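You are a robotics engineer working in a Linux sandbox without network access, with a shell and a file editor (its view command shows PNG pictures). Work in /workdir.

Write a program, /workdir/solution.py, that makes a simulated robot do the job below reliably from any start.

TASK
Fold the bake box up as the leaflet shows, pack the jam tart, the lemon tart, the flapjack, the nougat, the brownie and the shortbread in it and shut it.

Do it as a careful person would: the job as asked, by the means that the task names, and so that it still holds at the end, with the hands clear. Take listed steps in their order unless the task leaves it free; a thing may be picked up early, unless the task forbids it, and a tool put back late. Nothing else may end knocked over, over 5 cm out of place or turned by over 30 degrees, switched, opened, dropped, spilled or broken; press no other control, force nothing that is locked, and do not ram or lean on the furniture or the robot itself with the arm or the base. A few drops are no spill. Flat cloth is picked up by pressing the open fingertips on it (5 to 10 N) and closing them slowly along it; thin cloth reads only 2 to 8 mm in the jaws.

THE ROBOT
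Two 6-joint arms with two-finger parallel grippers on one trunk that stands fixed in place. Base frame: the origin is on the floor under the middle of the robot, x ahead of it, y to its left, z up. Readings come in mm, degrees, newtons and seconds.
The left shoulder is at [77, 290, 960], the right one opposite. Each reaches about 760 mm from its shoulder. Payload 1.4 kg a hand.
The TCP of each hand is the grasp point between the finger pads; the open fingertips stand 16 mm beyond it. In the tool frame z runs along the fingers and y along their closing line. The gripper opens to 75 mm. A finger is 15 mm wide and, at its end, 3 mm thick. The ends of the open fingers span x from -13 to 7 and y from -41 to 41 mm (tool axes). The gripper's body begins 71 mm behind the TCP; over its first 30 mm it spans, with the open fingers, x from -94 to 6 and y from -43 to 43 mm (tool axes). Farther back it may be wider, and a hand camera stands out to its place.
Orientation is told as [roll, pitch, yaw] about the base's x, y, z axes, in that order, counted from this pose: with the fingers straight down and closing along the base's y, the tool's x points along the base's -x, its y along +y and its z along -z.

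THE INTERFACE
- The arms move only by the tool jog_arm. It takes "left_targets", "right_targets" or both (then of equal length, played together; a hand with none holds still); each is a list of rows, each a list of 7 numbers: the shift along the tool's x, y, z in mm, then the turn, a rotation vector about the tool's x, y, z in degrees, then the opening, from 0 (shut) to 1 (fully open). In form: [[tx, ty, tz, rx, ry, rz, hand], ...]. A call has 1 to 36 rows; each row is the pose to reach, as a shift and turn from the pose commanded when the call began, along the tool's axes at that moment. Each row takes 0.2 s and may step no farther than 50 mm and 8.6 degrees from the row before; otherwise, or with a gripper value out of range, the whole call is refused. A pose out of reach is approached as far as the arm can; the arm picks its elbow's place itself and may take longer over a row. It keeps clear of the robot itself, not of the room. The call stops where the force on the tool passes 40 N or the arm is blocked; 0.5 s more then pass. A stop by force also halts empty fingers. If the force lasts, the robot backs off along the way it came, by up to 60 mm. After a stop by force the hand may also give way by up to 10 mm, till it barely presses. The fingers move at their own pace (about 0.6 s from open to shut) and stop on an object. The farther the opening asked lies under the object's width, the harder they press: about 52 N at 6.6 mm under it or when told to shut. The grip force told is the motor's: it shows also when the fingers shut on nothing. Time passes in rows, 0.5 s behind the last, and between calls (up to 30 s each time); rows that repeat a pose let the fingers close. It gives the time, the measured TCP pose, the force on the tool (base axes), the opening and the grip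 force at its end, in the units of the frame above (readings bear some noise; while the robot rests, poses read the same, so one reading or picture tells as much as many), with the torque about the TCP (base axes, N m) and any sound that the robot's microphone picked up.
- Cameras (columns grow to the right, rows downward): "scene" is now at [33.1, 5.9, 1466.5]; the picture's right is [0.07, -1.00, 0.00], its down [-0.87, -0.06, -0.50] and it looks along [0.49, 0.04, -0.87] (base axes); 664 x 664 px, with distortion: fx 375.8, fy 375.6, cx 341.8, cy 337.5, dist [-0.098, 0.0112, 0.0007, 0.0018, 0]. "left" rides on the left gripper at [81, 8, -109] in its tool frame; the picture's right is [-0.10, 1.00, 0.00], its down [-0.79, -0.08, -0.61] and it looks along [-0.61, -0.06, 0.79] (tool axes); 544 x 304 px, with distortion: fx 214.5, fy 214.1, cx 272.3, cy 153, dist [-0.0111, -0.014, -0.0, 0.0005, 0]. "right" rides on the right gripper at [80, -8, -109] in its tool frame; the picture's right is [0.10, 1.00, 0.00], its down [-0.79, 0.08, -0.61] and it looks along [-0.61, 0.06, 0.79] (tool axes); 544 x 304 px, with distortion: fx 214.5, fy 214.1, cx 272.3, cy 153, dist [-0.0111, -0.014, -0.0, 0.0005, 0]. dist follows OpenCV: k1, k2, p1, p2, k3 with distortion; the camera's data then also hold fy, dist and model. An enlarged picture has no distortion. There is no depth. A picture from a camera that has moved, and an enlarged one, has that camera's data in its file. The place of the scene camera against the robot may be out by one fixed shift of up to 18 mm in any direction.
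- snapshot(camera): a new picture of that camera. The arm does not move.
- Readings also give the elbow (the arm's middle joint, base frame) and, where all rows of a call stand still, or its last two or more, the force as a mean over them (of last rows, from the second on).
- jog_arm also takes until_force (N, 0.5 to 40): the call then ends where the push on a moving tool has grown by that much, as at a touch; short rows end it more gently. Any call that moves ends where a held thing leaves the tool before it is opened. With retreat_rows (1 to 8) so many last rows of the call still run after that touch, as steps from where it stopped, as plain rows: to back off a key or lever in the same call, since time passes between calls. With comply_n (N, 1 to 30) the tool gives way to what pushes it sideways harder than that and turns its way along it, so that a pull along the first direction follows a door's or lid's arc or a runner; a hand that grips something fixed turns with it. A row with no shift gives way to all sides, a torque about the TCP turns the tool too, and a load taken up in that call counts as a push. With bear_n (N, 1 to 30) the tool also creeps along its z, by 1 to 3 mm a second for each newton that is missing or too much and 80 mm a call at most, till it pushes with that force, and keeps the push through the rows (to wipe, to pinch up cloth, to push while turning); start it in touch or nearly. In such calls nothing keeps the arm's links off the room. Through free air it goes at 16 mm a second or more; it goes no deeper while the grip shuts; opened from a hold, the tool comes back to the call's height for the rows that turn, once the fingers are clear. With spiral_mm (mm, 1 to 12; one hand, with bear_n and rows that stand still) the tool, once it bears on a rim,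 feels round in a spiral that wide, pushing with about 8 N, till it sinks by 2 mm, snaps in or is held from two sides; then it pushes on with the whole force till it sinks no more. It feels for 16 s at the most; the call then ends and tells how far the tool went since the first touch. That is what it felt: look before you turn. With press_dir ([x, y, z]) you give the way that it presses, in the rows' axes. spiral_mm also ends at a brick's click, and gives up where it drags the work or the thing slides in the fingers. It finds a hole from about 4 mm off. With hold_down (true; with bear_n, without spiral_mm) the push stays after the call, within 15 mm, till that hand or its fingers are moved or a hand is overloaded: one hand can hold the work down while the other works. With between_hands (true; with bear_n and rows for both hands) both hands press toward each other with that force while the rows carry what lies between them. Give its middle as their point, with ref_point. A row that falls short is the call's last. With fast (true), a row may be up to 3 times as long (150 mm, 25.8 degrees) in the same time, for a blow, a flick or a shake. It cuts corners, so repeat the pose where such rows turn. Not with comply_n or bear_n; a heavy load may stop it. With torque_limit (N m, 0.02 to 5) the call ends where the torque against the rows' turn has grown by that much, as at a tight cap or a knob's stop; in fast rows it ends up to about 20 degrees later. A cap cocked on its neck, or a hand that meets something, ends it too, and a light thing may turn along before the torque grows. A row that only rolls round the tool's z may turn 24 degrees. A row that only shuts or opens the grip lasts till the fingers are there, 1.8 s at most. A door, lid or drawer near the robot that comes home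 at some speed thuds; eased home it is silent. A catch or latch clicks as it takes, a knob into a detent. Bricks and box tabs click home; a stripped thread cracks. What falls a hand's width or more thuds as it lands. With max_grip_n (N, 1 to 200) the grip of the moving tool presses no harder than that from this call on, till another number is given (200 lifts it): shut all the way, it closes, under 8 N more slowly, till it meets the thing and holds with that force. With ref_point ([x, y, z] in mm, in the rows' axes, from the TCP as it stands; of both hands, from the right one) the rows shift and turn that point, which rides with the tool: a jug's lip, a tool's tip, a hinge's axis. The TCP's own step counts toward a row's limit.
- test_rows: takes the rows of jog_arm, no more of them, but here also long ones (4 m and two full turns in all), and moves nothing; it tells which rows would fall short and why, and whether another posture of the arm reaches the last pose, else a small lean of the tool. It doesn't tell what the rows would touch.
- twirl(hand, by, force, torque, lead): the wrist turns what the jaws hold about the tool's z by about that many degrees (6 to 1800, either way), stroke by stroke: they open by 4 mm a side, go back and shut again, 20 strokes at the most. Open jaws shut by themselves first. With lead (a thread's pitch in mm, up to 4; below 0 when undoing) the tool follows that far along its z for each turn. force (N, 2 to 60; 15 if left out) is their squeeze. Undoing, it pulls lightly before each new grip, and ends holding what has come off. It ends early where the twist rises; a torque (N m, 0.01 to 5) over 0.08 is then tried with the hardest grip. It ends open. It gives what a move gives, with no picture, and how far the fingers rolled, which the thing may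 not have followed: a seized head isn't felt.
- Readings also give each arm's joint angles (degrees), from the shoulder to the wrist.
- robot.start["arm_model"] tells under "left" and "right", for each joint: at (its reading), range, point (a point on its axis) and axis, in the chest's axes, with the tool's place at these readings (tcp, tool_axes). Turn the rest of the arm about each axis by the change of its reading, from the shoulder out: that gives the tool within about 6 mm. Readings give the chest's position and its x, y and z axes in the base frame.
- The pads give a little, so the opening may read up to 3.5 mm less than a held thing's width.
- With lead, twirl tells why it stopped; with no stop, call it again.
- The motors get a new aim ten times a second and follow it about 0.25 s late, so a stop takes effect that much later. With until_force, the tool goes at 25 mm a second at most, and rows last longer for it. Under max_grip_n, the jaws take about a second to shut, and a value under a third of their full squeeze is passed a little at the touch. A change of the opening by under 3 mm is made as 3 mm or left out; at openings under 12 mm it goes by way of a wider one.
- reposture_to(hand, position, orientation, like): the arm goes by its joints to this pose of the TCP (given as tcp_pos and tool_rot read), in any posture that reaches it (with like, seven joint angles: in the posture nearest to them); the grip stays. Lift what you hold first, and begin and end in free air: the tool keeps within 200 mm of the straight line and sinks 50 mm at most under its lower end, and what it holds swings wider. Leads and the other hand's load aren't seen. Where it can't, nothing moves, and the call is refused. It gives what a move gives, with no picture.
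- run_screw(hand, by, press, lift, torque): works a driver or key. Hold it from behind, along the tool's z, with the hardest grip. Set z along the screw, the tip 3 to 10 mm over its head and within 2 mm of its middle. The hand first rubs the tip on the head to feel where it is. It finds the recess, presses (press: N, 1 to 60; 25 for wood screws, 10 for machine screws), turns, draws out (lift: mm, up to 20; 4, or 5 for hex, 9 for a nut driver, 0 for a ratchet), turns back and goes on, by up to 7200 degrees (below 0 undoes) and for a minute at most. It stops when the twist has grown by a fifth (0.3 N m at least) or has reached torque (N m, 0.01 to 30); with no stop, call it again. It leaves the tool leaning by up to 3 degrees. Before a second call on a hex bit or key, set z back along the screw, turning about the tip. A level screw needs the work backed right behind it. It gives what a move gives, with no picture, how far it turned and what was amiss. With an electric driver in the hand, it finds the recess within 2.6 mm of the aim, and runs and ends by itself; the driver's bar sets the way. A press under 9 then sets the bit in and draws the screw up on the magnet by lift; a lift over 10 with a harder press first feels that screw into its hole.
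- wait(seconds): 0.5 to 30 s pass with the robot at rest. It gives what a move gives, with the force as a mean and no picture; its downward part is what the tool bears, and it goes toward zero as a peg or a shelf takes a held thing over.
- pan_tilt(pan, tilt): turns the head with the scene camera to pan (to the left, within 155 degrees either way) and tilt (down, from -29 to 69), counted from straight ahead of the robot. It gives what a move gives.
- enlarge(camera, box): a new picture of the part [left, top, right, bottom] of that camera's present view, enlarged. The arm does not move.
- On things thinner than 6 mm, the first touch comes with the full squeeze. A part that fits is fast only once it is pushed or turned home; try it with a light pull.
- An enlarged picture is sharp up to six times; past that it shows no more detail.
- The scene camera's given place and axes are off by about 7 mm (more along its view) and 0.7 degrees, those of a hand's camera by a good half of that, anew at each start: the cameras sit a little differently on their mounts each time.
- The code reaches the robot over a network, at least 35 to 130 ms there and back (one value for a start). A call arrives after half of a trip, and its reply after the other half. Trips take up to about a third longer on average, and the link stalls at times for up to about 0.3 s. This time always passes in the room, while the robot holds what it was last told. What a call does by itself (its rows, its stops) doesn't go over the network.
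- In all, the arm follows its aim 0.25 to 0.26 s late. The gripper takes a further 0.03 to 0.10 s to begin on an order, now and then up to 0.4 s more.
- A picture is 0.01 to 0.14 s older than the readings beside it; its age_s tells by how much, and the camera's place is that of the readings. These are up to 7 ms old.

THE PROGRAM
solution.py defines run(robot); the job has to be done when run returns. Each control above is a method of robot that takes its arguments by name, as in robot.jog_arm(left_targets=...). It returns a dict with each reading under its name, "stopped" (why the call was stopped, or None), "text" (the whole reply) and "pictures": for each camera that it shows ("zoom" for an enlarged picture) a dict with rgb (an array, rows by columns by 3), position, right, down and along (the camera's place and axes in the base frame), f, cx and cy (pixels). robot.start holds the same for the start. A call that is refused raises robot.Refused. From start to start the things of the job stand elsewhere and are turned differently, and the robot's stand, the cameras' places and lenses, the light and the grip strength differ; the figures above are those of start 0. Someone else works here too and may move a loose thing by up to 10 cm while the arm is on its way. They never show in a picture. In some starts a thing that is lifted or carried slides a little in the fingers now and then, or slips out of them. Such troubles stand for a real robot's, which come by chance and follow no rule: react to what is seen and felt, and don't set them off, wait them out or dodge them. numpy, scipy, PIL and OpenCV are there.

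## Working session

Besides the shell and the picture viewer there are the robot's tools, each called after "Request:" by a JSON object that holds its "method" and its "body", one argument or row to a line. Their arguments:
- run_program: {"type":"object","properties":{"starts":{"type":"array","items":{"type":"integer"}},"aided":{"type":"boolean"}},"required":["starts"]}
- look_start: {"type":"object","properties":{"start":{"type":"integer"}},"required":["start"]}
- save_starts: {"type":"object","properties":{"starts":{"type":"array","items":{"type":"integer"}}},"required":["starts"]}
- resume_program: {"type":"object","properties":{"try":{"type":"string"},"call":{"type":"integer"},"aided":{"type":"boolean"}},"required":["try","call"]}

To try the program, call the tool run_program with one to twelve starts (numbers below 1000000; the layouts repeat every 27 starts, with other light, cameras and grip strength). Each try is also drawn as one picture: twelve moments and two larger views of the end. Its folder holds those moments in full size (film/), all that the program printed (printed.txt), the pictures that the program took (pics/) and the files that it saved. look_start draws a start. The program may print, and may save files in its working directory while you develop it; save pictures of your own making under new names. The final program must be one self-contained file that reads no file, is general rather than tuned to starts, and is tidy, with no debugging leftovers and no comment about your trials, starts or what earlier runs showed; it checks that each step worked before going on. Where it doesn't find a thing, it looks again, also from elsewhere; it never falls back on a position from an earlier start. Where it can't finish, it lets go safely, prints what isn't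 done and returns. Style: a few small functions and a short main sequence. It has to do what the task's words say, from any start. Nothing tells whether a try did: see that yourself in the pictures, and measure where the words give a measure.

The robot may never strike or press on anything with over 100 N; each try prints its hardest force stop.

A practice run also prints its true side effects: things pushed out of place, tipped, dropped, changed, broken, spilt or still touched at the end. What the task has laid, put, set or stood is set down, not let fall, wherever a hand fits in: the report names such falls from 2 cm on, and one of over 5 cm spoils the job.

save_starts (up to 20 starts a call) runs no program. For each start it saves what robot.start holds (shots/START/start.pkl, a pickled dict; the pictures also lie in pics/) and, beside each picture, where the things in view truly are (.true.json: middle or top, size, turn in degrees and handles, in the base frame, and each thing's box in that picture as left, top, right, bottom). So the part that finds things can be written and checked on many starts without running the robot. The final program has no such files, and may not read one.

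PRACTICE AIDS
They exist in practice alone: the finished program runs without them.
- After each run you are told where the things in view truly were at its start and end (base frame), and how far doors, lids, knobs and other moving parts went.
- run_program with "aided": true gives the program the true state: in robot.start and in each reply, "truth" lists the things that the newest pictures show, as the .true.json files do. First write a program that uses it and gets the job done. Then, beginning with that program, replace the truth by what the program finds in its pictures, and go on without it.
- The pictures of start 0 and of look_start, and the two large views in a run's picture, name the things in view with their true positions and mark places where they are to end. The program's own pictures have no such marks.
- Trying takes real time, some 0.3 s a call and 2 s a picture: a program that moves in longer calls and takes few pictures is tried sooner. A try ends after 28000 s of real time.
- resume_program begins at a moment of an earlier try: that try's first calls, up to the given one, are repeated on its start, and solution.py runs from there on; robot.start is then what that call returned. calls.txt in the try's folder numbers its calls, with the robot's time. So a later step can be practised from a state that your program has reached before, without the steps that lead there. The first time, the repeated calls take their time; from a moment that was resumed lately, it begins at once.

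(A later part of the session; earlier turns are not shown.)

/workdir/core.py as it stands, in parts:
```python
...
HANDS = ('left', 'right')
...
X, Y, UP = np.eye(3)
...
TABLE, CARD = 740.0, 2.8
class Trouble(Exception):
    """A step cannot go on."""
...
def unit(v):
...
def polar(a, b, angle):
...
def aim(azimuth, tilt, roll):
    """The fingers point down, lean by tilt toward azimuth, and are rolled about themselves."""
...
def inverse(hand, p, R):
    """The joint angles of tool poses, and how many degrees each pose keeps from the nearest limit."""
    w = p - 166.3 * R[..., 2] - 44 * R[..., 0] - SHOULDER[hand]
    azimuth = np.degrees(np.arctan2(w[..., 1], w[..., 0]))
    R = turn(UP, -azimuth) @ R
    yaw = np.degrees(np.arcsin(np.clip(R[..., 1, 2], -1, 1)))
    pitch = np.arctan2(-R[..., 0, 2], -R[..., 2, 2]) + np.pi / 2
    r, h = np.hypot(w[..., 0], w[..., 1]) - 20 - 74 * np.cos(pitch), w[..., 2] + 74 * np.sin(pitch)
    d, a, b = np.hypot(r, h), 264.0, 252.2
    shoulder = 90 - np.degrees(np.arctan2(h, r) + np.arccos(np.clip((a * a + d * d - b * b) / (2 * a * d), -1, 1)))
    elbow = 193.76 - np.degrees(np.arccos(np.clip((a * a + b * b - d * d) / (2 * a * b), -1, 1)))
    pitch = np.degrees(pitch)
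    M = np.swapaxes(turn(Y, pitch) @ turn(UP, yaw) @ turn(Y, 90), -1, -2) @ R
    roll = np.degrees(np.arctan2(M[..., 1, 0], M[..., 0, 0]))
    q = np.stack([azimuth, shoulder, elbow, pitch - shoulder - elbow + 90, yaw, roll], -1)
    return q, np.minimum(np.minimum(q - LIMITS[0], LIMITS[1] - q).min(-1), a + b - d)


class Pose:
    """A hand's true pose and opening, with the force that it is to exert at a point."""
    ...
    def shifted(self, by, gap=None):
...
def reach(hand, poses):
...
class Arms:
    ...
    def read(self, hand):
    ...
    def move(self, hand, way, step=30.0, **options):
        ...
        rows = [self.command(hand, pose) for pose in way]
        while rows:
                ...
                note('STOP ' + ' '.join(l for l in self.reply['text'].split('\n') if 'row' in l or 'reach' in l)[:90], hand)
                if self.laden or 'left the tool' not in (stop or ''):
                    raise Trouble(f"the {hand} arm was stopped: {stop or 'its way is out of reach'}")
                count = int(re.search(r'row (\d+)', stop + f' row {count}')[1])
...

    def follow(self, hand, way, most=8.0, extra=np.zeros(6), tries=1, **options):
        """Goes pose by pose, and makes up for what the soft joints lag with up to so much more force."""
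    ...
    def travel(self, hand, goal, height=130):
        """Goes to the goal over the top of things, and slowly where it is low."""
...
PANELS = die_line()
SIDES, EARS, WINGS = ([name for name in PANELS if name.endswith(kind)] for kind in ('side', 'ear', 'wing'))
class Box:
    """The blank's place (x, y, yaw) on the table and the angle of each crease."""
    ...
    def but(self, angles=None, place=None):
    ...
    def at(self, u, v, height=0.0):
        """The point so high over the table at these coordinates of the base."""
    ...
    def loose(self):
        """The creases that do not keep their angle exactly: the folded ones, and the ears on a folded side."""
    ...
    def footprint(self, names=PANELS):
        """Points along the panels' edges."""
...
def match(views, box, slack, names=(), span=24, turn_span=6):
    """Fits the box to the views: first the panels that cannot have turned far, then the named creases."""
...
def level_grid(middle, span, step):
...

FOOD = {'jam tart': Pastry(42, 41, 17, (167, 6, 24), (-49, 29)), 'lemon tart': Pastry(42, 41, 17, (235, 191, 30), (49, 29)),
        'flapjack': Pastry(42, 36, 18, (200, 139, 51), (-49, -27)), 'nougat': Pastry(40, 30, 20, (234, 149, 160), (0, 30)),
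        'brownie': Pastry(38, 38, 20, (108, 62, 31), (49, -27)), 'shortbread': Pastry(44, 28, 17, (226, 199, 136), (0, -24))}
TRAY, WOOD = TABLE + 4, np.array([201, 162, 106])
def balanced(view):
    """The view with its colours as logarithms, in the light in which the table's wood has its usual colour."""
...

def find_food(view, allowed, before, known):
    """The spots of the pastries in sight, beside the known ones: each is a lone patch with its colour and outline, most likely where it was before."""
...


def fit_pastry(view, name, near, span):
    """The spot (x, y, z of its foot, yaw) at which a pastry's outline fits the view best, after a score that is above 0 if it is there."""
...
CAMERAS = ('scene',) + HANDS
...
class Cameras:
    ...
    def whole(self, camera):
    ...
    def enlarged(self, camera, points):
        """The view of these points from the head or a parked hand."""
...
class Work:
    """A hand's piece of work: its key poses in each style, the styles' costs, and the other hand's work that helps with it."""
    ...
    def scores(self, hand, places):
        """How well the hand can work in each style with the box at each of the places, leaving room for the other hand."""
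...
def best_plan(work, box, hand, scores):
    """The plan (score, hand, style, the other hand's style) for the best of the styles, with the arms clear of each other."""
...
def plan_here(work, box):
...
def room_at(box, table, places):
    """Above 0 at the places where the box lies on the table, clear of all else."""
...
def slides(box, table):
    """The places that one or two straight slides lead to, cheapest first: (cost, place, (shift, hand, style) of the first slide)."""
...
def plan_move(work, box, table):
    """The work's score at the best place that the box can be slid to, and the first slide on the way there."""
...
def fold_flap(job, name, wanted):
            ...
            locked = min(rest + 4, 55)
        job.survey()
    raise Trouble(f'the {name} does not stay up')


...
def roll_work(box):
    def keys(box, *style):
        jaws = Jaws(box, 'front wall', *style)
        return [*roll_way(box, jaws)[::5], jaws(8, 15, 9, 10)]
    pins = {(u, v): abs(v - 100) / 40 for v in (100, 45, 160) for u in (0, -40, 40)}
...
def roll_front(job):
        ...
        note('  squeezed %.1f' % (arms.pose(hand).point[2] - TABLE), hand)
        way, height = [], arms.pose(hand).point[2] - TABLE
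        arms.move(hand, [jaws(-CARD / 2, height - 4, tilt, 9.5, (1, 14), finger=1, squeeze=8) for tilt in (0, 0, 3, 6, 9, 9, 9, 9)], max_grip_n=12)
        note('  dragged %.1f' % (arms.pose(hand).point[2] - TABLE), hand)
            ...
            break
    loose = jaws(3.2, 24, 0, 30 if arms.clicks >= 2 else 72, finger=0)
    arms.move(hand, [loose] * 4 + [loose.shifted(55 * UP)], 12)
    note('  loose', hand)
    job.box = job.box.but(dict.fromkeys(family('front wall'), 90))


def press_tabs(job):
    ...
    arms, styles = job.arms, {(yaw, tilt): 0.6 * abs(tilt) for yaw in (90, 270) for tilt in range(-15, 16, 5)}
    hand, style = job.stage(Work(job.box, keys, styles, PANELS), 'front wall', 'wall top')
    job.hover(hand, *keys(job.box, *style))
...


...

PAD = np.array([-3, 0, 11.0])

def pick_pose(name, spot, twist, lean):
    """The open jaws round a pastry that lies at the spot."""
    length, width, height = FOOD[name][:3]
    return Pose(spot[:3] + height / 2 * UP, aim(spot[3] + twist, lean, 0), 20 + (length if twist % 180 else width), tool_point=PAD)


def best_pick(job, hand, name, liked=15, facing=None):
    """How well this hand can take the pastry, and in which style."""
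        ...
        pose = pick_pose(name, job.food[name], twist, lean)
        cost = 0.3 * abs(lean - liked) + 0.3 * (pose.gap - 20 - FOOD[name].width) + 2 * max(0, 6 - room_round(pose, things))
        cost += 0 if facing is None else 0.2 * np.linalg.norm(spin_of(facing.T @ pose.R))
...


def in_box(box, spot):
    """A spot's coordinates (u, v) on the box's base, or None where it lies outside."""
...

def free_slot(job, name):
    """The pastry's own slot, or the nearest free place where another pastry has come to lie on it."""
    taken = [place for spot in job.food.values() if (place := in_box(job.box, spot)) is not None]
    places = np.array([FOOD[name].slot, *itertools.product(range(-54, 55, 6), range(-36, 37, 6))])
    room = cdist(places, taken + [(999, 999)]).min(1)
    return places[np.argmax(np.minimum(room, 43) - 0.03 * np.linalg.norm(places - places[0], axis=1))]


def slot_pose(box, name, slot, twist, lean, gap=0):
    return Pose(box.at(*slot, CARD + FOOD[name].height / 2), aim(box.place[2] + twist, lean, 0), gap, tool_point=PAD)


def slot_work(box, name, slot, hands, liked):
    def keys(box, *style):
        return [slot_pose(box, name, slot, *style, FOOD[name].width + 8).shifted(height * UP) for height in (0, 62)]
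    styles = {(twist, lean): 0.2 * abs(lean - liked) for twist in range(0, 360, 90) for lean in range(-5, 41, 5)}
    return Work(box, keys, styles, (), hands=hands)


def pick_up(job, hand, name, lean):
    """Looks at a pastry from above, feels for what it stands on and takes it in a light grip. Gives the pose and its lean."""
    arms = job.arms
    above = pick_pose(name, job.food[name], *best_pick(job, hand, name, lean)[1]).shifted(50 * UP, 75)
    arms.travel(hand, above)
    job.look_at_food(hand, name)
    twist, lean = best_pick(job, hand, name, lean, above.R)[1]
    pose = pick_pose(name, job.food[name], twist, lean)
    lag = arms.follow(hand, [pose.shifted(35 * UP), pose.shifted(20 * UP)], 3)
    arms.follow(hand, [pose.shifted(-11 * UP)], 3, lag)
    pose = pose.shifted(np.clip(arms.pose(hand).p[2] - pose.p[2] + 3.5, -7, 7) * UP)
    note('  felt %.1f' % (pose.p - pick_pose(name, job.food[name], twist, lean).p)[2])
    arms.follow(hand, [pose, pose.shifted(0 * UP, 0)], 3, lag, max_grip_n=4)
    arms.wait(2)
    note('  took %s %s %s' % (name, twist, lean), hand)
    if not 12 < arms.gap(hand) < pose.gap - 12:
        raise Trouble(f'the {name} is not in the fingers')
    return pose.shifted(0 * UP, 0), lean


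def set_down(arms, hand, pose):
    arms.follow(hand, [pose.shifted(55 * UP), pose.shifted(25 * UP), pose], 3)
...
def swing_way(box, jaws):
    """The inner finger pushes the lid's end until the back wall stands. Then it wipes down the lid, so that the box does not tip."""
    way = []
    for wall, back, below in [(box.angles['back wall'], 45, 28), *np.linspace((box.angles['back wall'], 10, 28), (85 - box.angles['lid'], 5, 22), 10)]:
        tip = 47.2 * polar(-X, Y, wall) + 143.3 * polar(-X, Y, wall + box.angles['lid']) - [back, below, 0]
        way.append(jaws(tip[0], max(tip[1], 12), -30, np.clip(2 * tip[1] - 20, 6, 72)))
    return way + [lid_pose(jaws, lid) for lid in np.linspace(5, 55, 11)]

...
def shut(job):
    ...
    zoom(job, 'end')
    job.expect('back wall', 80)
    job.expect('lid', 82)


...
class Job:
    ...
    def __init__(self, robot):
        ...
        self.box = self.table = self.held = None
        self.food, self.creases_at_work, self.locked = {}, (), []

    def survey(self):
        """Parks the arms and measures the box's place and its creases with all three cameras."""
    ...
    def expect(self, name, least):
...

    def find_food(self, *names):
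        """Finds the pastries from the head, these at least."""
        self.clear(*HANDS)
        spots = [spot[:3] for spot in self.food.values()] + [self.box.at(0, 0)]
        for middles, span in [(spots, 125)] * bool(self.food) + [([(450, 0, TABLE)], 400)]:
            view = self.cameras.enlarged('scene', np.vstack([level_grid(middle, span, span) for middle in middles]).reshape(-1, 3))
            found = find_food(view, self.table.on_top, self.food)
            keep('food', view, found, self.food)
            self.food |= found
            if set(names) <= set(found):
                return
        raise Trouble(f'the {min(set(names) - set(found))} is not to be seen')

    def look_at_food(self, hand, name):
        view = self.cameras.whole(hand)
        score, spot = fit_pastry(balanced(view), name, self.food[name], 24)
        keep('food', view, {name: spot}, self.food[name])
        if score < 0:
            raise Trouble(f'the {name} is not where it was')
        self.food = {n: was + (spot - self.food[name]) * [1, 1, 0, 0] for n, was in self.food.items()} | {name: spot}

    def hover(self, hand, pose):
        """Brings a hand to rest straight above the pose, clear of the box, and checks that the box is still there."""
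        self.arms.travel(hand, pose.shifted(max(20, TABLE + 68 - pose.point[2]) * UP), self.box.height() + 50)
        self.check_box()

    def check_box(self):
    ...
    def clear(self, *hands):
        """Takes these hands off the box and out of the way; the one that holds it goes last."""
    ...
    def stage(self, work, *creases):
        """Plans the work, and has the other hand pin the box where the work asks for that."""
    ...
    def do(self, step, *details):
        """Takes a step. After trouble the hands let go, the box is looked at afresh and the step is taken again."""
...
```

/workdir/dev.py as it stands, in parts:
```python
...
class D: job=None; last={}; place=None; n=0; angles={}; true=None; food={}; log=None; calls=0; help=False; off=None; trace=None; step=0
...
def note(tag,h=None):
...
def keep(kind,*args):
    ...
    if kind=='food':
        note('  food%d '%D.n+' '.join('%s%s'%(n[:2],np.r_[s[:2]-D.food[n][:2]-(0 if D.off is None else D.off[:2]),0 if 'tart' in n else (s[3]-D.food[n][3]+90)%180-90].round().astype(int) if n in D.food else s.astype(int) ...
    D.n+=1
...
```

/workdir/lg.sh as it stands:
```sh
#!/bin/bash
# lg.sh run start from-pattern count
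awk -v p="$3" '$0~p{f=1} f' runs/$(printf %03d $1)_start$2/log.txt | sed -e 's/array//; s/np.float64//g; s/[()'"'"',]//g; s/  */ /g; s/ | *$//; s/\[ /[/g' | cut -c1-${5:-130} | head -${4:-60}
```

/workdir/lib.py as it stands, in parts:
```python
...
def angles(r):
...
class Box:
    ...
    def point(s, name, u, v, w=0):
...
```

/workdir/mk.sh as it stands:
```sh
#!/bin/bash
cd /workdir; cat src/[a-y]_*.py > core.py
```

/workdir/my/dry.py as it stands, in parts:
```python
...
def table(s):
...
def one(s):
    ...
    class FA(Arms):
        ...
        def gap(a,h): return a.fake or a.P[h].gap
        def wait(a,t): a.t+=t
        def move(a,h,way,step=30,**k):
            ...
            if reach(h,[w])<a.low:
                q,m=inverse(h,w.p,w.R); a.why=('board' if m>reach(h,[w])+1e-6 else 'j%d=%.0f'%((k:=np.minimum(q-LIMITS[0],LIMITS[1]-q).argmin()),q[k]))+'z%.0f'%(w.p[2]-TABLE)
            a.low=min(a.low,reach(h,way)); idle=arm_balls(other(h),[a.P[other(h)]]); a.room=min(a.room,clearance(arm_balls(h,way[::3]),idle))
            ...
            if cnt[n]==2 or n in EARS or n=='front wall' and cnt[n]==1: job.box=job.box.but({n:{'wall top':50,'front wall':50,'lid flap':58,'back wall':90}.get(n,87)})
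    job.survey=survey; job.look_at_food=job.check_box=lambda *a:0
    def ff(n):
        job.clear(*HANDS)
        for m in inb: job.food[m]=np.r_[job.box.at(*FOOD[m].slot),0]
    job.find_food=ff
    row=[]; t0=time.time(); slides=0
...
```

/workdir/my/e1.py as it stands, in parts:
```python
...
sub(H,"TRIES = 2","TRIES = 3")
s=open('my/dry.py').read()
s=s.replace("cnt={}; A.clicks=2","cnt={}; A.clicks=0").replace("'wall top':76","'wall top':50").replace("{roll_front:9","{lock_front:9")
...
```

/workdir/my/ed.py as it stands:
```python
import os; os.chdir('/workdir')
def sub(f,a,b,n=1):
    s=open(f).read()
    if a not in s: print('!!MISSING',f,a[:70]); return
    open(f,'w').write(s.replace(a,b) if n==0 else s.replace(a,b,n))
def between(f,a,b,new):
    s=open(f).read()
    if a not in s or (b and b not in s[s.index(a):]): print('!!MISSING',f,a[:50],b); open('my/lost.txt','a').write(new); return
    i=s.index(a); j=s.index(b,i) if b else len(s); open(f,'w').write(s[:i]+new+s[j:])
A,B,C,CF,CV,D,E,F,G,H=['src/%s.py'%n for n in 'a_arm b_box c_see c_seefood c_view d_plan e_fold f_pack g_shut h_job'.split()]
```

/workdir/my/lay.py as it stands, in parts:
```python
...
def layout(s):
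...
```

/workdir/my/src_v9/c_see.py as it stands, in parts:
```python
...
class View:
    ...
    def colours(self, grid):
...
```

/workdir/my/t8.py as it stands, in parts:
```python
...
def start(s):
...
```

```bash
cd /workdir; PYTHONPATH=my python3 - <<'E'
from ed import *
between(F,"def free_slot(",None,'''def free_slot(job, name):
    """The pastry's own slot, or the nearest free place where another pastry has come to lie on it."""
    places = np.array([FOOD[name].slot, *itertools.product(range(-54, 55, 6), range(-36, 37, 6))])
    room = cdist(places, [*job.packed.values(), (999, 999)]).min(1)
    return places[np.argmax(np.minimum(room, 46) - 0.03 * np.linalg.norm(places - places[0], axis=1))]


def slot_pose(box, name, slot, twist, lean, gap):
    return Pose(box.at(*slot, CARD + FOOD[name].height / 2), aim(box.place[2] + twist, lean, 0), gap, tool_point=PAD)


def slot_work(box, name, slot, hand, liked):
    """The ways to set a pastry down, at best with the lean that it was taken with."""
    def keys(box, *style):
        return [slot_pose(box, name, slot, *style, FOOD[name].width + 8).shifted(height * UP) for height in (0, 62)]
    styles = {(twist, lean): 0.5 * abs(lean - liked) for twist in range(0, 360, 90) for lean in range(-5, 41, 5)}
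    return Work(box, keys, styles, (), hands=[hand])


def pick_up(job, hand, name, lean):
    """Looks at a pastry from above, feels for what it stands on and takes it in a light grip. Gives the pose and its lean."""
    arms = job.arms
    above = pick_pose(name, job.food[name], *best_pick(job, hand, name, lean)[1]).shifted(50 * UP, 75)
    arms.travel(hand, above)
    sight = job.look_at_food(hand, name)
    style = best_pick(job, hand, name, lean, above.R)[1]
    pose = pick_pose(name, job.food[name], *style)
    lag = arms.follow(hand, [pose.shifted(35 * UP), pose.shifted(22 * UP)], 3)
    arms.follow(hand, [pose.shifted(-11 * UP)], 3, lag)
    higher = np.clip(arms.pose(hand).p[2] - pose.p[2] + 5, -6, 14)
    note('  felt %.1f' % higher)
    pose = pose.shifted(higher * sight / max(sight[2], 0.35) - 1.5 * UP)
    grip = pose.shifted(0 * UP, pose.gap - PLAY - 4.5)
    arms.follow(hand, [pose, pose.shifted(0 * UP), grip], 3, lag, max_grip_n=3)
    arms.wait(2)
    note('  took %s %s %s' % (name, *style), hand)
    if arms.gap(hand) > grip.gap + 12:
        raise Trouble(f'the fingers do not close on the {name}')
    return grip.shifted(0 * UP), style[1]


def set_down(arms, hand, pose):
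    arms.follow(hand, [pose.shifted(55 * UP), pose.shifted(25 * UP), pose], 3)
    note('  put', hand)
    arms.laden, loose = False, pose.shifted(0 * UP, arms.gap(hand) + 9)
    loose.extra = pose.extra
    arms.move(hand, [loose] * 4 + [loose.shifted(60 * UP)], 10)


def carry(job, name, slot):
    """Carries a pastry to its slot, just over the walls. If the box is not ready for it, it is put back."""
    arms = job.arms
    (score, (_, lean)), hand = max((best_pick(job, hand, name), hand) for hand in HANDS)
    note('picks %.0f %s' % (score, lean))
    if score < -15:
        raise Trouble(f'no hand reaches the {name}')
    style = job.stage(slot_work(job.box, name, slot, hand, lean))[1]
    taken, lean = pick_up(job, hand, name, style[1])
    arms.laden, goal = True, slot_pose(job.box, name, slot, *style, taken.gap)
    try:
        arms.travel(hand, goal.shifted(60 * UP), 66)
        job.check_box()
        set_down(arms, hand, goal.shifted(0.2 * abs(lean - style[1]) * UP))
    except Trouble:
        if arms.laden:
            arms.travel(hand, taken.shifted(55 * UP), 66)
            set_down(arms, hand, taken)
        raise
    finally:
        arms.laden = False


def pack(job, name):
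    """Puts a pastry in the box, unless it lies there, and sees to it that it has not stayed behind."""
    was = job.find_food(name)[name]
    slot = in_box(job.box, was)
    if slot is None:
        slot = free_slot(job, name)
        carry(job, name, slot)
        now = job.find_food().get(name)
        if now is not None and in_box(job.box, now) is None and np.linalg.norm((now - was)[:2]) < 130:
            raise Trouble(f'the {name} has not come along')
    job.packed[name] = slot
''')
sub(F,"PAD = np.array([-3, 0, 11.0])","PAD, PLAY = np.array([-3, 0, 11.0]), 20")
sub(F,"20 + (length if","PLAY + (length if"); sub(F,"pose.gap - 20 - FOOD","pose.gap - PLAY - FOOD")
sub(CF,"(-49, 29)","(-52, 29)"); sub(CF,"(49, 29)","(52, 29)"); sub(CF,"(-49, -27)","(-52, -27)"); sub(CF,"(49, -27)","(52, -27)"); sub(CF,"(0, -24)","(1, -26)")
between(H,"    def find_food(","    def hover",'''    def find_food(self, *names):
        """The spots of the pastries in sight. Where the head does not see the named ones, it looks farther, and then the hands do."""
        self.clear(*HANDS)
        packed = {name: np.r_[self.box.at(*slot), 0] for name, slot in self.packed.items()}
        near = np.vstack([level_grid(spot[:3], 125, 125) for spot in [*self.food.values(), self.box.at(0, 0)]])
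        for camera, grid in [('scene', near)] * bool(self.food) + [(camera, level_grid((450, 0, TABLE), 400, 200)) for camera in CAMERAS]:
            view = self.cameras.enlarged(camera, grid.reshape(-1, 3))
            found = find_food(view, self.table.on_top, self.food, packed)
            keep('food', view, found, self.food)
            if set(names) <= set(found):
                self.food |= found
                return found
        raise Trouble(f'the {names[0]} is not to be seen')

    def look_at_food(self, hand, name):
        """Finds a pastry anew from the hand above it, and gives the way from there to the camera."""
        view, was = balanced(self.cameras.whole(hand)), self.food[name]
        score, spot = fit_pastry(view, name, fit_pastry(view, name, was, 39)[1], 9)
        keep('food', view, {name: spot}, was)
        if score < 0 or np.abs(spot - was)[:2].max() > 36:
            raise Trouble(f'the {name} is not where it was')
        self.food = {n: there + (spot - was) * [1, 1, 0, 0] for n, there in self.food.items()} | {name: spot}
        return unit(view.eye - spot[:3] - 10 * UP)

''')
sub(H,"self.food, self.creases_at_work, self.locked = {}, (), []","self.food, self.packed, self.creases_at_work, self.locked = {}, {}, (), []")
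sub(A,"""                if self.laden or 'left the tool' not in (stop or ''):
                    raise""","""                slipped = 'left the tool' in (stop or '')
                if self.laden or not slipped:
                    self.laden &= not slipped
                    raise""")
sub(G,"""    job.expect('back wall', 80)
    job.expect('lid', 82)
""","""    job.expect('lid', 172 - job.box.angles['back wall'])
""")
sub('dev.py',"for n,s in args[1].items()))","for n,s in args[1].items() if n not in D.job.packed))")
sub('my/dry.py',"job.look_at_food=job.check_box=lambda *a:0","job.look_at_food=job.check_box=lambda *a:UP; job.packed={}")
between('my/dry.py',"    def ff(n):","    job.find_food=ff","""    def ff(n=None):
        job.clear(*HANDS)
        for m in inb: job.food[m]=np.r_[job.box.at(*FOOD[m].slot),0]
        return job.food if n else {}
""")
E
grep -h "BW=" runs/071_start{37,38,81,85,86}/log.txt | grep LID= | cut -c1-120; ./lg.sh 72 33 "==" 40
```

```text
1996 #888   s69 0.79 [ 1  8 -1] BW=94 !LID=85 | LID 95 LF 85 BW 88  
2469 #1032   s84 0.82 [0 6 0] BW=93 !LID=87 !RBE=83 | LID 95 BW 88 LF 84  
1971 #909   s64 0.83 [2 7 0] !BW=105 !LID=76 !RBE=82 | WT 81  
2086 #918   s68 0.81 [1 6 0] BW=94 !LID=85 | LBE 89 LID 94 BW 88 LF 85  
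2538 #1117   s90 0.81 [0 8 0] BW=93 !LID=88 RBE=83 | LLW 89 LID 95 LF 84  
restored /workdir/runs/071_start33/0466_1106.8.state == lock_front 
Sun Jan 3 22:26:10 2027
1107 #0 22:26 == roll_front | LS 91 LBE 88 LFE 89 [465 153 -56 0] 
1109 #2 plan -22 -> 17 [-40. -20. 50.] left left side 1 15
1124 #6 slid | LS 89 FW 42 WT 26 RBE 88 [425 134 -6 1] g 2.5 f 14
1134 #12 s0 0.90 [0 -1 -1] !WT=29 !RS=92 !RFE=85
1134 #12 plan 17 right -1 20 0 40 160 0 0
1165 #36 rolled | FW 88 WT 98 IW 46 RS 92 RFE 90 g 32.2 f 2
1170 #37 squeezed 14.6 | BW -3 WT 75 IW 105 LID 5 g 9.0 f 25
1173 #38 dragged 3.0 | BW -0 FW 90 WT 79 IW 102 LID 0 g 12.3 f 15
1177 #39 squeezed 16.6 | BW -6 LID 8 [421 131 -7 2] g 8.7 f 39
 heard: click click
1180 #40 dragged 2.9 | BW -0 LID 0 g 12.9 f 14
1183 #41 loose | BW -3 IW 99 LID 2 g 30.5 f 0
1183 #41 22:28 == stop
1183 #41 22:28 END cpu 5 {LS: 89 LBE: 88 LFE: 90 LLW: 0 BW: -3 FW: 90 WT: 80 IW: 99 RBE: 88 LF: 0 LID: 2 RLW: 0 RS: 92 RFE: 90}
Sun Jan 3 22:28:11 2027
```

```bash
cd /workdir; PYTHONPATH=my python3 - <<'E'
from ed import *
sub(G,"172 - job","175 - job")
sub(G,"""    way = []
    for wall, back, below in [(box.angles['back wall'], 45, 28), *np.linspace((box.angles['back wall'], 10, 28), (85 - box.angles['lid'], 5, 22), 10)]:
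        tip = 47.2 * polar(-X, Y, wall) + 143.3 * polar(-X, Y, wall + box.angles['lid']) - [back, below, 0]
""","""    way, lid = [], min(box.angles['lid'], 40)
    rest = min(box.angles['back wall'], 85 - lid)
    for wall, back, below in [(rest, 45, 28), *np.linspace((rest, 10, 28), (85 - lid, 5, 22), 10)]:
        tip = 47.2 * polar(-X, Y, wall) + 143.3 * polar(-X, Y, wall + lid) - [back, below, 0]
""")
sub(E,"way, height = [], arms.pose(hand).point[2] - TABLE","way, height, down = [], arms.pose(hand).point[2] - TABLE, 7.3 < arms.gap(hand) < 11")
sub(E,"(0, 0, 3, 6, 9, 9, 9, 9)], max_grip_n=12)","(0, 0, 3, 6, 9, 9, 9, 9)], max_grip_n=16)")
sub(E,"30 if arms.clicks >= 2 else 72","30 if down else 72")
sub(E,"""    note('  loose', hand)
""","""    note('  loose', hand)
    if not down:
        raise Trouble('the inner wall does not go down')
""")
sub(E,"""    hand, style = job.stage(Work(job.box, keys, styles, PANELS)""","""    job.survey()
    hand, style = job.stage(Work(job.box, keys, styles, PANELS)""")
E
./mk.sh; cat > mkfinal.py <<'E'
import re
L=[l for l in open('/workdir/core.py').read().split('\n') if not re.match(r'\s*(note|keep|zoom)\(',l)]
open('/workdir/final.py','w').write('\n'.join(L))
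E
python3 mkfinal.py; python3 -m pyflakes final.py; python3 -c "import final"; nproc; cd my; time timeout 570 python3 dry.py 0 1 2 3 4 5 6 7 8 9 10 11 12 13 14 15 16 17 18 19 20 21 22 23 24 25 26
```

```text
2
0 f256 869s cpu20 sl5 
1 f260 923s cpu25 sl8 
2 f244 926s cpu26 sl9 
3 f224 1023s cpu37 sl15 raise_back(20 l-7 j3=95z111)
4 f244 880s cpu23 sl6 
5 f292 989s cpu25 sl12 raise_back(17 l-14 j3=102z84)
6 f288 945s cpu24 sl11 
7 f248 869s cpu22 sl6 
8 f240 919s cpu24 sl8 
9 f220 942s cpu26 sl10 shut>>(22 l-6 j3=94z194)
10 f260 906s cpu21 sl7 shut(21 l-6 j3=94z193)
11 f220 954s cpu24 sl10 
12 f184 919s cpu23 sl8 
13 f216 963s cpu27 sl10 raise_back>(21 l-5 j3=93z112)
14 f224 939s cpu23 sl8 
15 f220 917s cpu23 sl7 
16 f252 920s cpu23 sl7 
17 f220 940s cpu25 sl10 raise_back>(22 l-7 j3=95z112) shut(17 l-7 j3=95z193)
18 f220 982s cpu30 sl12 F>(18 l-6 j3=94z176)
19 f248 957s cpu38 sl11 
20 f220 421s cpu20 sl5 lock_front(-47) !!no hand reaches the box there [447. 278.  13.]
21 f132 970s cpu32 sl12 raise_back>(22 l-5 j3=93z112)
22 f168 932s cpu36 sl10 raise_back(17 l-11 j3=99z110)
23 f304 911s cpu21 sl9 
24 f104 1021s cpu39 sl14 raise_back(17 l-10 j3=98z111) shut>(22 l-6 j3=94z194)
25 f180 1108s cpu34 sl19 shut>>(21 l-7 j3=95z194)
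26 f224 1014s cpu22 sl12 raise_back>>(22 l-6 j3=94z112)
python3.13: No module named pyflakes

real	6m17.009s
user	11m41.910s
sys	0m22.670s
```

```bash
cd /workdir/my; sed -i "s/+'z%.0f'%(w.p\[2\]-TABLE)/+'z%.0f'%(w.p[2]-TABLE)+h[0]+'g%.0f'%w.gap/" dry.py; (python3 dry.py 20 | tail -7 | cut -c1-330) & (python3 dry.py 5 | grep raise_back | cut -c1-300); wait
```

```text
LFE ["plan -2 -> 9 (array([60., 20.,  0.]), 'left', ('left side', 1, 0))", 'plan 9 right (0, 1, 150, 36) ((40, 100), 90, 0)'] [427. 298.  -7.] low 11 room 56 
WT ['plan 24 left (-1, 0, 16) None', 'plan 24 left (-1, 0, 16) None'] [427. 298.  -7.] low 11 room 394 
raise_front ["plan -41 -> 10 (array([ 20., -20.,  20.]), 'left', ('left side', -1, 0))", 'plan 10 right (-1, 36, 20) ((0, 15), 90, 0)'] [447. 278.  13.] low 11 room 33 
LS ["plan 25 left ('left side', -1, 0) None"] [447. 278.  13.] low 11 room 443 
RS ["plan 25 left ('right side', 1, 0) None"] [447. 278.  13.] low 6 room 470 
lock_front ['plan -47 right (1, 20, 16) ((40, 160), 330, 0)'] [447. 278.  13.] low 99 room 999  !!no hand reaches the box there
20 f220 421s cpu18 sl5 lock_front(-47) !!no hand reaches the box there [447. 278.  13.]
raise_back ['plan 17 left (-1, 10, -35) ((0, -20), 90, 30)'] [419. 142. -19.] low -14 room 50 
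5 f292 989s cpu23 sl12 raise_back(17 l-14 j3=102z84lg26)
```

```bash
cd /workdir/my; sed -n '/^def level_grid/,$p' ../src/c_see.py; cat > l20.py <<'E'
import sys; sys.argv=sys.argv[:1]
from dry import *
M=table(20); b=Box((447,278,13),{n:87 for n in SIDES+EARS}|{'front wall':50,'wall top':24,'inner wall':20})
print(room_at(b,M,b.place[None]))
o=slides(b,M); P=np.array([x[1] for x in o]); print(len(o),P.min(0),P.max(0))
w=roll_work(b)
for h in HANDS:
    s=w.scores(h,P).max(1); i=np.argsort(-s)[:4]; print(h,s[i].round(),P[i].tolist(),[round(o[k][0]) for k in i])
print(plan_move(w,b,M))
v=start(20); im=v.colours(M.grid)[...,::-1].astype('u1').copy(); im[M.things>0,2]=255; im[M.top<0,0]=255
g=M.grid; 
for p in b.footprint(): im[int((p[0]-g[0,0,0])/4),int((p[1]-g[0,0,1])/4)]=(0,255,0)
cv2.imwrite('v.jpg',cv2.resize(im[::-1,::-1],None,fx=2,fy=2))
E
python3 l20.py
```

```text
def level_grid(middle, span, step):
    offsets = np.arange(-span, span + 0.1, step)
    return middle + offsets[:, None, None] * X + offsets[:, None] * Y


def opened(mask, size):
    return cv2.morphologyEx(np.uint8(mask), cv2.MORPH_OPEN, np.ones((size, size)))


def filled(mask):
    """The convex hull of each patch of a mask."""
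    hulls = [cv2.convexHull(patch) for patch in cv2.findContours(np.uint8(mask), cv2.RETR_EXTERNAL, cv2.CHAIN_APPROX_SIMPLE)[0]]
    return cv2.drawContours(np.zeros(mask.shape, 'u1'), hulls, -1, 1, -1) > 0


def depth_in(mask):
    """How far inside a mask of 4 mm cells each cell lies; below 0 outside it."""
    inside, outside = (np.minimum(cv2.distanceTransform(np.uint8(part), cv2.DIST_L2, 5), 250) for part in (mask, ~mask))
    return 4 * (inside - outside)


class TableMap:
    """The wooden top round the blank, and the other things on it."""

    def __init__(self, view, blank):
        self.grid = grid = level_grid((500, 100, TABLE), 700, 4)
        colours = np.log(cv2.GaussianBlur(view.colours(grid), (0, 0), 1) + 10)
        warmth, light = colours[..., 0] - colours[..., 2], colours[..., 0]
        away = -depth_in(np.isfinite(first_hit(blank, view.eye, grid.reshape(-1, 3))).reshape(light.shape))
        ring = (away > 20) & (away < 70)
        free = opened((warmth > 0.35 * np.median(warmth[ring])) & (light > np.median(light[ring]) - 0.4) | (away < 14), 5)
        labels = cv2.connectedComponents(opened(free, 11))[1]
        self.top = depth_in(filled(labels == np.median(labels[away < 0])))
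        self.things = depth_in(filled(opened((self.top > 20) & (free == 0) & np.isfinite(view.sample(view.project(grid))), 4)))

    def lookup(self, field, points):
        return map_coordinates(field, np.moveaxis(points - self.grid[0, 0, :2], -1, 0) / 4, order=1, cval=-99)

    def on_top(self, points):
        return self.lookup(self.top, points)

    def free(self, points, overhang):
        """Above 0 at the points (x, y) that are on the top, or nearly, and clear of the other things."""
        return self.lookup(np.minimum(self.top + overhang, -self.things - 25), points)
[59.4]
1223 [ 327.  178. -167.] [567. 418. 183.]
left [-11. -13. -16. -18.] [[367.0, 418.0, -167.0], [347.0, 418.0, -167.0], [327.0, 418.0, -167.0], [387.0, 418.0, -167.0]] [16, 16, 27, 16]
right [ 3. -0. -1. -7.] [[327.0, 218.0, -7.0], [347.0, 218.0, -7.0], [367.0, 218.0, -7.0], [367.0, 218.0, 3.0]] [4, 4, 4, 4]
(np.float64(2.511739392589149), (array([-120.,  -60.,  -20.]), 'left', ('right side', 1, 0)))
```

View /workdir/my/v.jpg

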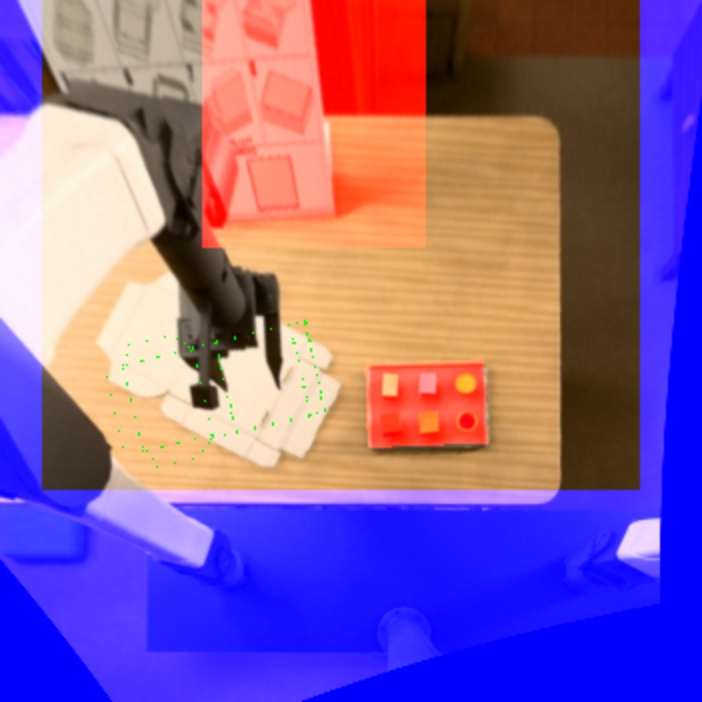

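```bash
cd /workdir/my; cat > l20.py <<'E'
import sys; sys.argv=sys.argv[:1]
from dry import *
M=table(20); b=Box((447,278,13),{n:87 for n in SIDES+EARS}|{'front wall':42,'wall top':26,'inner wall':0})
w=roll_work(b)
for pl in ([327,218,-7],[347,218,-7],[327,198,-27],[347,198,-17],[347,238,-17],[367,238,-7]):
    pl=np.array(pl,float); s=w.scores('right',pl[None])[0]; st=w.styles[s.argmax()]; c=b.but(place=pl)
    print(pl,'room %.0f'%room_at(b,M,pl[None])[0],'%.0f'%s.max(),st,'cost %.0f'%w.costs[s.argmax()],[(round(reach('right',[k])),inverse('right',k.p,k.R)[0].round().astype(int).tolist()) for k in w.keys(c,*st)][::2], best_plan(w,c,'right',s)[0])
print(plan_move(w,b,M))
for s in range(27):
    T=layout(s); print(s,np.round(T['jam tart']['centre'][:2]),np.round(np.mean([T[n]['centre'][:2] for n in FOOD],0)),np.round(T['bake box']['centre'][:2]),end=' ; ')
E
python3 l20.py
```

```text
[327. 218.  -7.] room -15 3 (1, 10, -16) cost 5 [(8, [55, 36, 144, -50, 11, -108]), (12, [64, 41, 105, 3, 0, -106]), (7, [67, 76, 33, 77, -12, -106])] 2.511739392589149
[347. 218.  -7.] room -15 -0 (1, 10, 0) cost 4 [(10, [55, 36, 143, -49, 12, -108]), (11, [64, 42, 103, 4, 0, -107]), (4, [67, 79, 28, 79, -12, -106])] -0.2900919933199606
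[327. 198. -27.] room -51 -19 (1, -20, -16) cost 9 [(-2, [49, 32, 147, -44, 31, -101]), (19, [53, 39, 104, 11, 24, -99]), (-10, [57, 84, 14, 93, 19, -96])] -19.06880000000001
[347. 198. -17.] room -49 -8 (1, 0, 0) cost 0 [(-4, [55, 33, 147, -49, 14, -102]), (17, [61, 39, 105, 6, 6, -101]), (-8, [63, 84, 16, 89, -1, -99])] -8.325652509952938
[347. 238. -17.] room -5 -33 (1, 10, 0) cost 4 [(-21, [66, 38, 139, -47, -5, -94]), (3, [68, 46, 94, 9, -8, -94]), (-29, [69, 86, 14, 89, -11, -94])] -33.48336400873431
[367. 238.  -7.] room 4 -23 (1, 10, 16) cost 5 [(11, [57, 38, 138, -46, 10, -107]), (12, [64, 45, 96, 7, -1, -106]), (-18, [67, 86, 14, 86, -12, -106])] -22.94309634137406
(np.float64(-14.38240000000001), (array([-80., -40., -10.]), 'left', ('left side', -1, 0)))
0 [ 346. -189.] [ 430. -186.] [484. 207.] ; 1 [ 431. -115.] [ 514. -124.] [486. 248.] ; 2 [399. -97.] [ 414. -180.] [393. 192.] ; 3 [ 296. -145.] [ 368. -101.] [417. 239.] ; 4 [ 435. -348.] [ 446. -264.] [462. 114.] ; 5 [ 486. -156.] [ 554. -106.] [499. 242.] ; 6 [ 459. -244.] [ 520. -186.] [559. 244.] ; 7 [ 516. -231.] [ 577. -173.] [506. 220.] ; 8 [ 523. -313.] [ 515. -229.] [478. 137.] ; 9 [424. -38.] [499. -76.] [374. 188.] ; 10 [ 504. -238.] [ 421. -223.] [517. 205.] ; 11 [ 528. -101.] [ 506. -182.] [394. 178.] ; 12 [ 593. -159.] [ 514. -189.] [469. 206.] ; 13 [ 536. -289.] [ 522. -206.] [485. 149.] ; 14 [ 591. -198.] [ 516. -238.] [415. 113.] ; 15 [ 355. -163.] [ 439. -162.] [397. 143.] ; 16 [ 507. -244.] [ 557. -176.] [517. 256.] ; 17 [ 292. -103.] [ 372. -129.] [397. 229.] ; 18 [385. -54.] [ 346. -128.] [405. 189.] ; 19 [ 398. -165.] [402. -81.] [422. 251.] ; 20 [ 360. -126.] [396. -50.] [447. 318.] ; 21 [ 323. -101.] [ 276. -171.] [297. 150.] ; 22 [380. -17.] [458. -49.] [335. 365.] ; 23 [ 549. -159.]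 [ 571. -240.] [453. 111.] ; 24 [341. -10.] [299. -82.] [287. 206.] ; 25 [ 321. -128.] [320. -44.] [348. 329.] ; 26 [ 228. -167.] [272. -96.] [345. 235.] ; 
```

```bash
cd /workdir; PYTHONPATH=my python3 - <<'E'
from ed import *
sub(E,"jaws(8, 15, 9, 10)]","jaws(8, 20, 3, 10)]")
sub(E,"""        arms.move(hand, [jaws(-CARD / 2, height - 4, tilt, 9.5, (1, 14), finger=1, squeeze=8) for tilt in (0, 0, 3, 6, 9, 9, 9, 9)], max_grip_n=16)
""","""        drag = [jaws(-CARD / 2, height - 4, tilt, 9.5, (1, 14), finger=1, squeeze=8) for tilt in (0, 3, 6, 9)]
        drag = drag[:1] + [pose for pose in drag if reach(hand, [pose]) > -3]
        arms.move(hand, drag + drag[-1:] * 3, max_grip_n=16)
""")
sub(A,"""    d, a, b = np.hypot(r, h), 264.0, 252.2
""","""    d, a, b = np.minimum(np.hypot(r, h), 514.1), 264.0, 252.2
""")
sub(A,"a + b - d)","a + b - np.hypot(r, h))")
E
./mk.sh; cd my; sed -i 's/^for s in range(27):/for s in range(0):/' l20.py; python3 l20.py;  python3 dry.py 20 22 25 3
```

```text
[327. 218.  -7.] room -15 6 (1, 0, 0) cost 0 [(6, [51, 34, 142, -41, 24, -112]), (9, [61, 41, 102, 9, 11, -109]), (10, [65, 68, 46, 69, -1, -108])] 5.838789742407127
[347. 218.  -7.] room -15 6 (1, 10, 0) cost 4 [(10, [55, 36, 143, -49, 12, -108]), (11, [64, 42, 103, 4, 0, -107]), (11, [66, 66, 52, 62, -10, -107])] 6.005042166478457
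[327. 198. -27.] room -51 -10 (1, -20, -16) cost 9 [(-2, [49, 32, 147, -44, 31, -101]), (19, [53, 39, 104, 11, 24, -99]), (16, [56, 67, 47, 72, 20, -97])] -10.48511227442085
[347. 198. -17.] room -49 8 (1, 0, -16) cost 1 [(8, [52, 33, 146, -47, 16, -104]), (16, [59, 40, 104, 7, 7, -102]), (16, [61, 67, 48, 68, -1, -102])] 7.884982390691053
[347. 238. -17.] room -5 -10 (1, 0, 0) cost 0 [(-4, [59, 36, 139, -44, 11, -99]), (20, [63, 45, 94, 12, 5, -98]), (-10, [65, 79, 24, 80, 0, -98])] -10.378052749827292
[367. 238.  -7.] room 4 2 (1, 10, 16) cost 5 [(11, [57, 38, 138, -46, 10, -107]), (12, [64, 45, 96, 7, -1, -106]), (6, [67, 76, 32, 72, -10, -106])] 1.7282772201380898
(np.float64(5.718831535264707), (array([-100.,  -40.,  -20.]), 'left', ('right side', 1, 0)))
20 f220 962s cpu29 sl10 lock_front>(25 l-10 j2=24z41rg17) JT(-0)
22 f168 937s cpu32 sl10 raise_back(17 l-11 j3=99z110lg26)
25 f180 1090s cpu33 sl18 shut>>(21 l-7 j3=95z194lg67)
3 f224 956s cpu36 sl11 raise_back(20 l-7 j3=95z111lg26)
```

```bash
cd /workdir; PYTHONPATH=my python3 - <<'E'
from ed import *
between(F,"def carry(","    taken, lean = pick_up",'''def best_carrier(job, name, slot):
    """The work at the slot for the hand that best reaches the pastry."""
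    options = []
    for hand in HANDS:
        score, (_, lean) = best_pick(job, hand, name)
        work = slot_work(job.box, name, slot, hand, lean)
        options += [(score + 0.1 * plan_here(work, job.box)[0], hand, work)] * int(score > -15)
    note('picks %s' % [(round(o[0]), o[1]) for o in options])
    if not options:
        raise Trouble(f'no hand reaches the {name}')
    return max(options)[2]


def carry(job, name, slot):
    """Carries a pastry to its slot, just over the walls. If the box is not ready for it, it is put back."""
    arms = job.arms
    hand, style = job.stage(best_carrier(job, name, slot))
''')
E
./mk.sh; cd my; python3 dry.py 20 4; cd ..; cat > solution.py <<'E'
import sys; sys.path.insert(0,'/workdir')
import dev
def run(robot): dev.run(robot,False)
E
```

```text
20 f220 889s cpu27 sl7 lock_front>(25 l-10 j2=24z41rg17) shut(15 l-6 j3=94z192lg67)
4 f244 902s cpu24 sl7 
```

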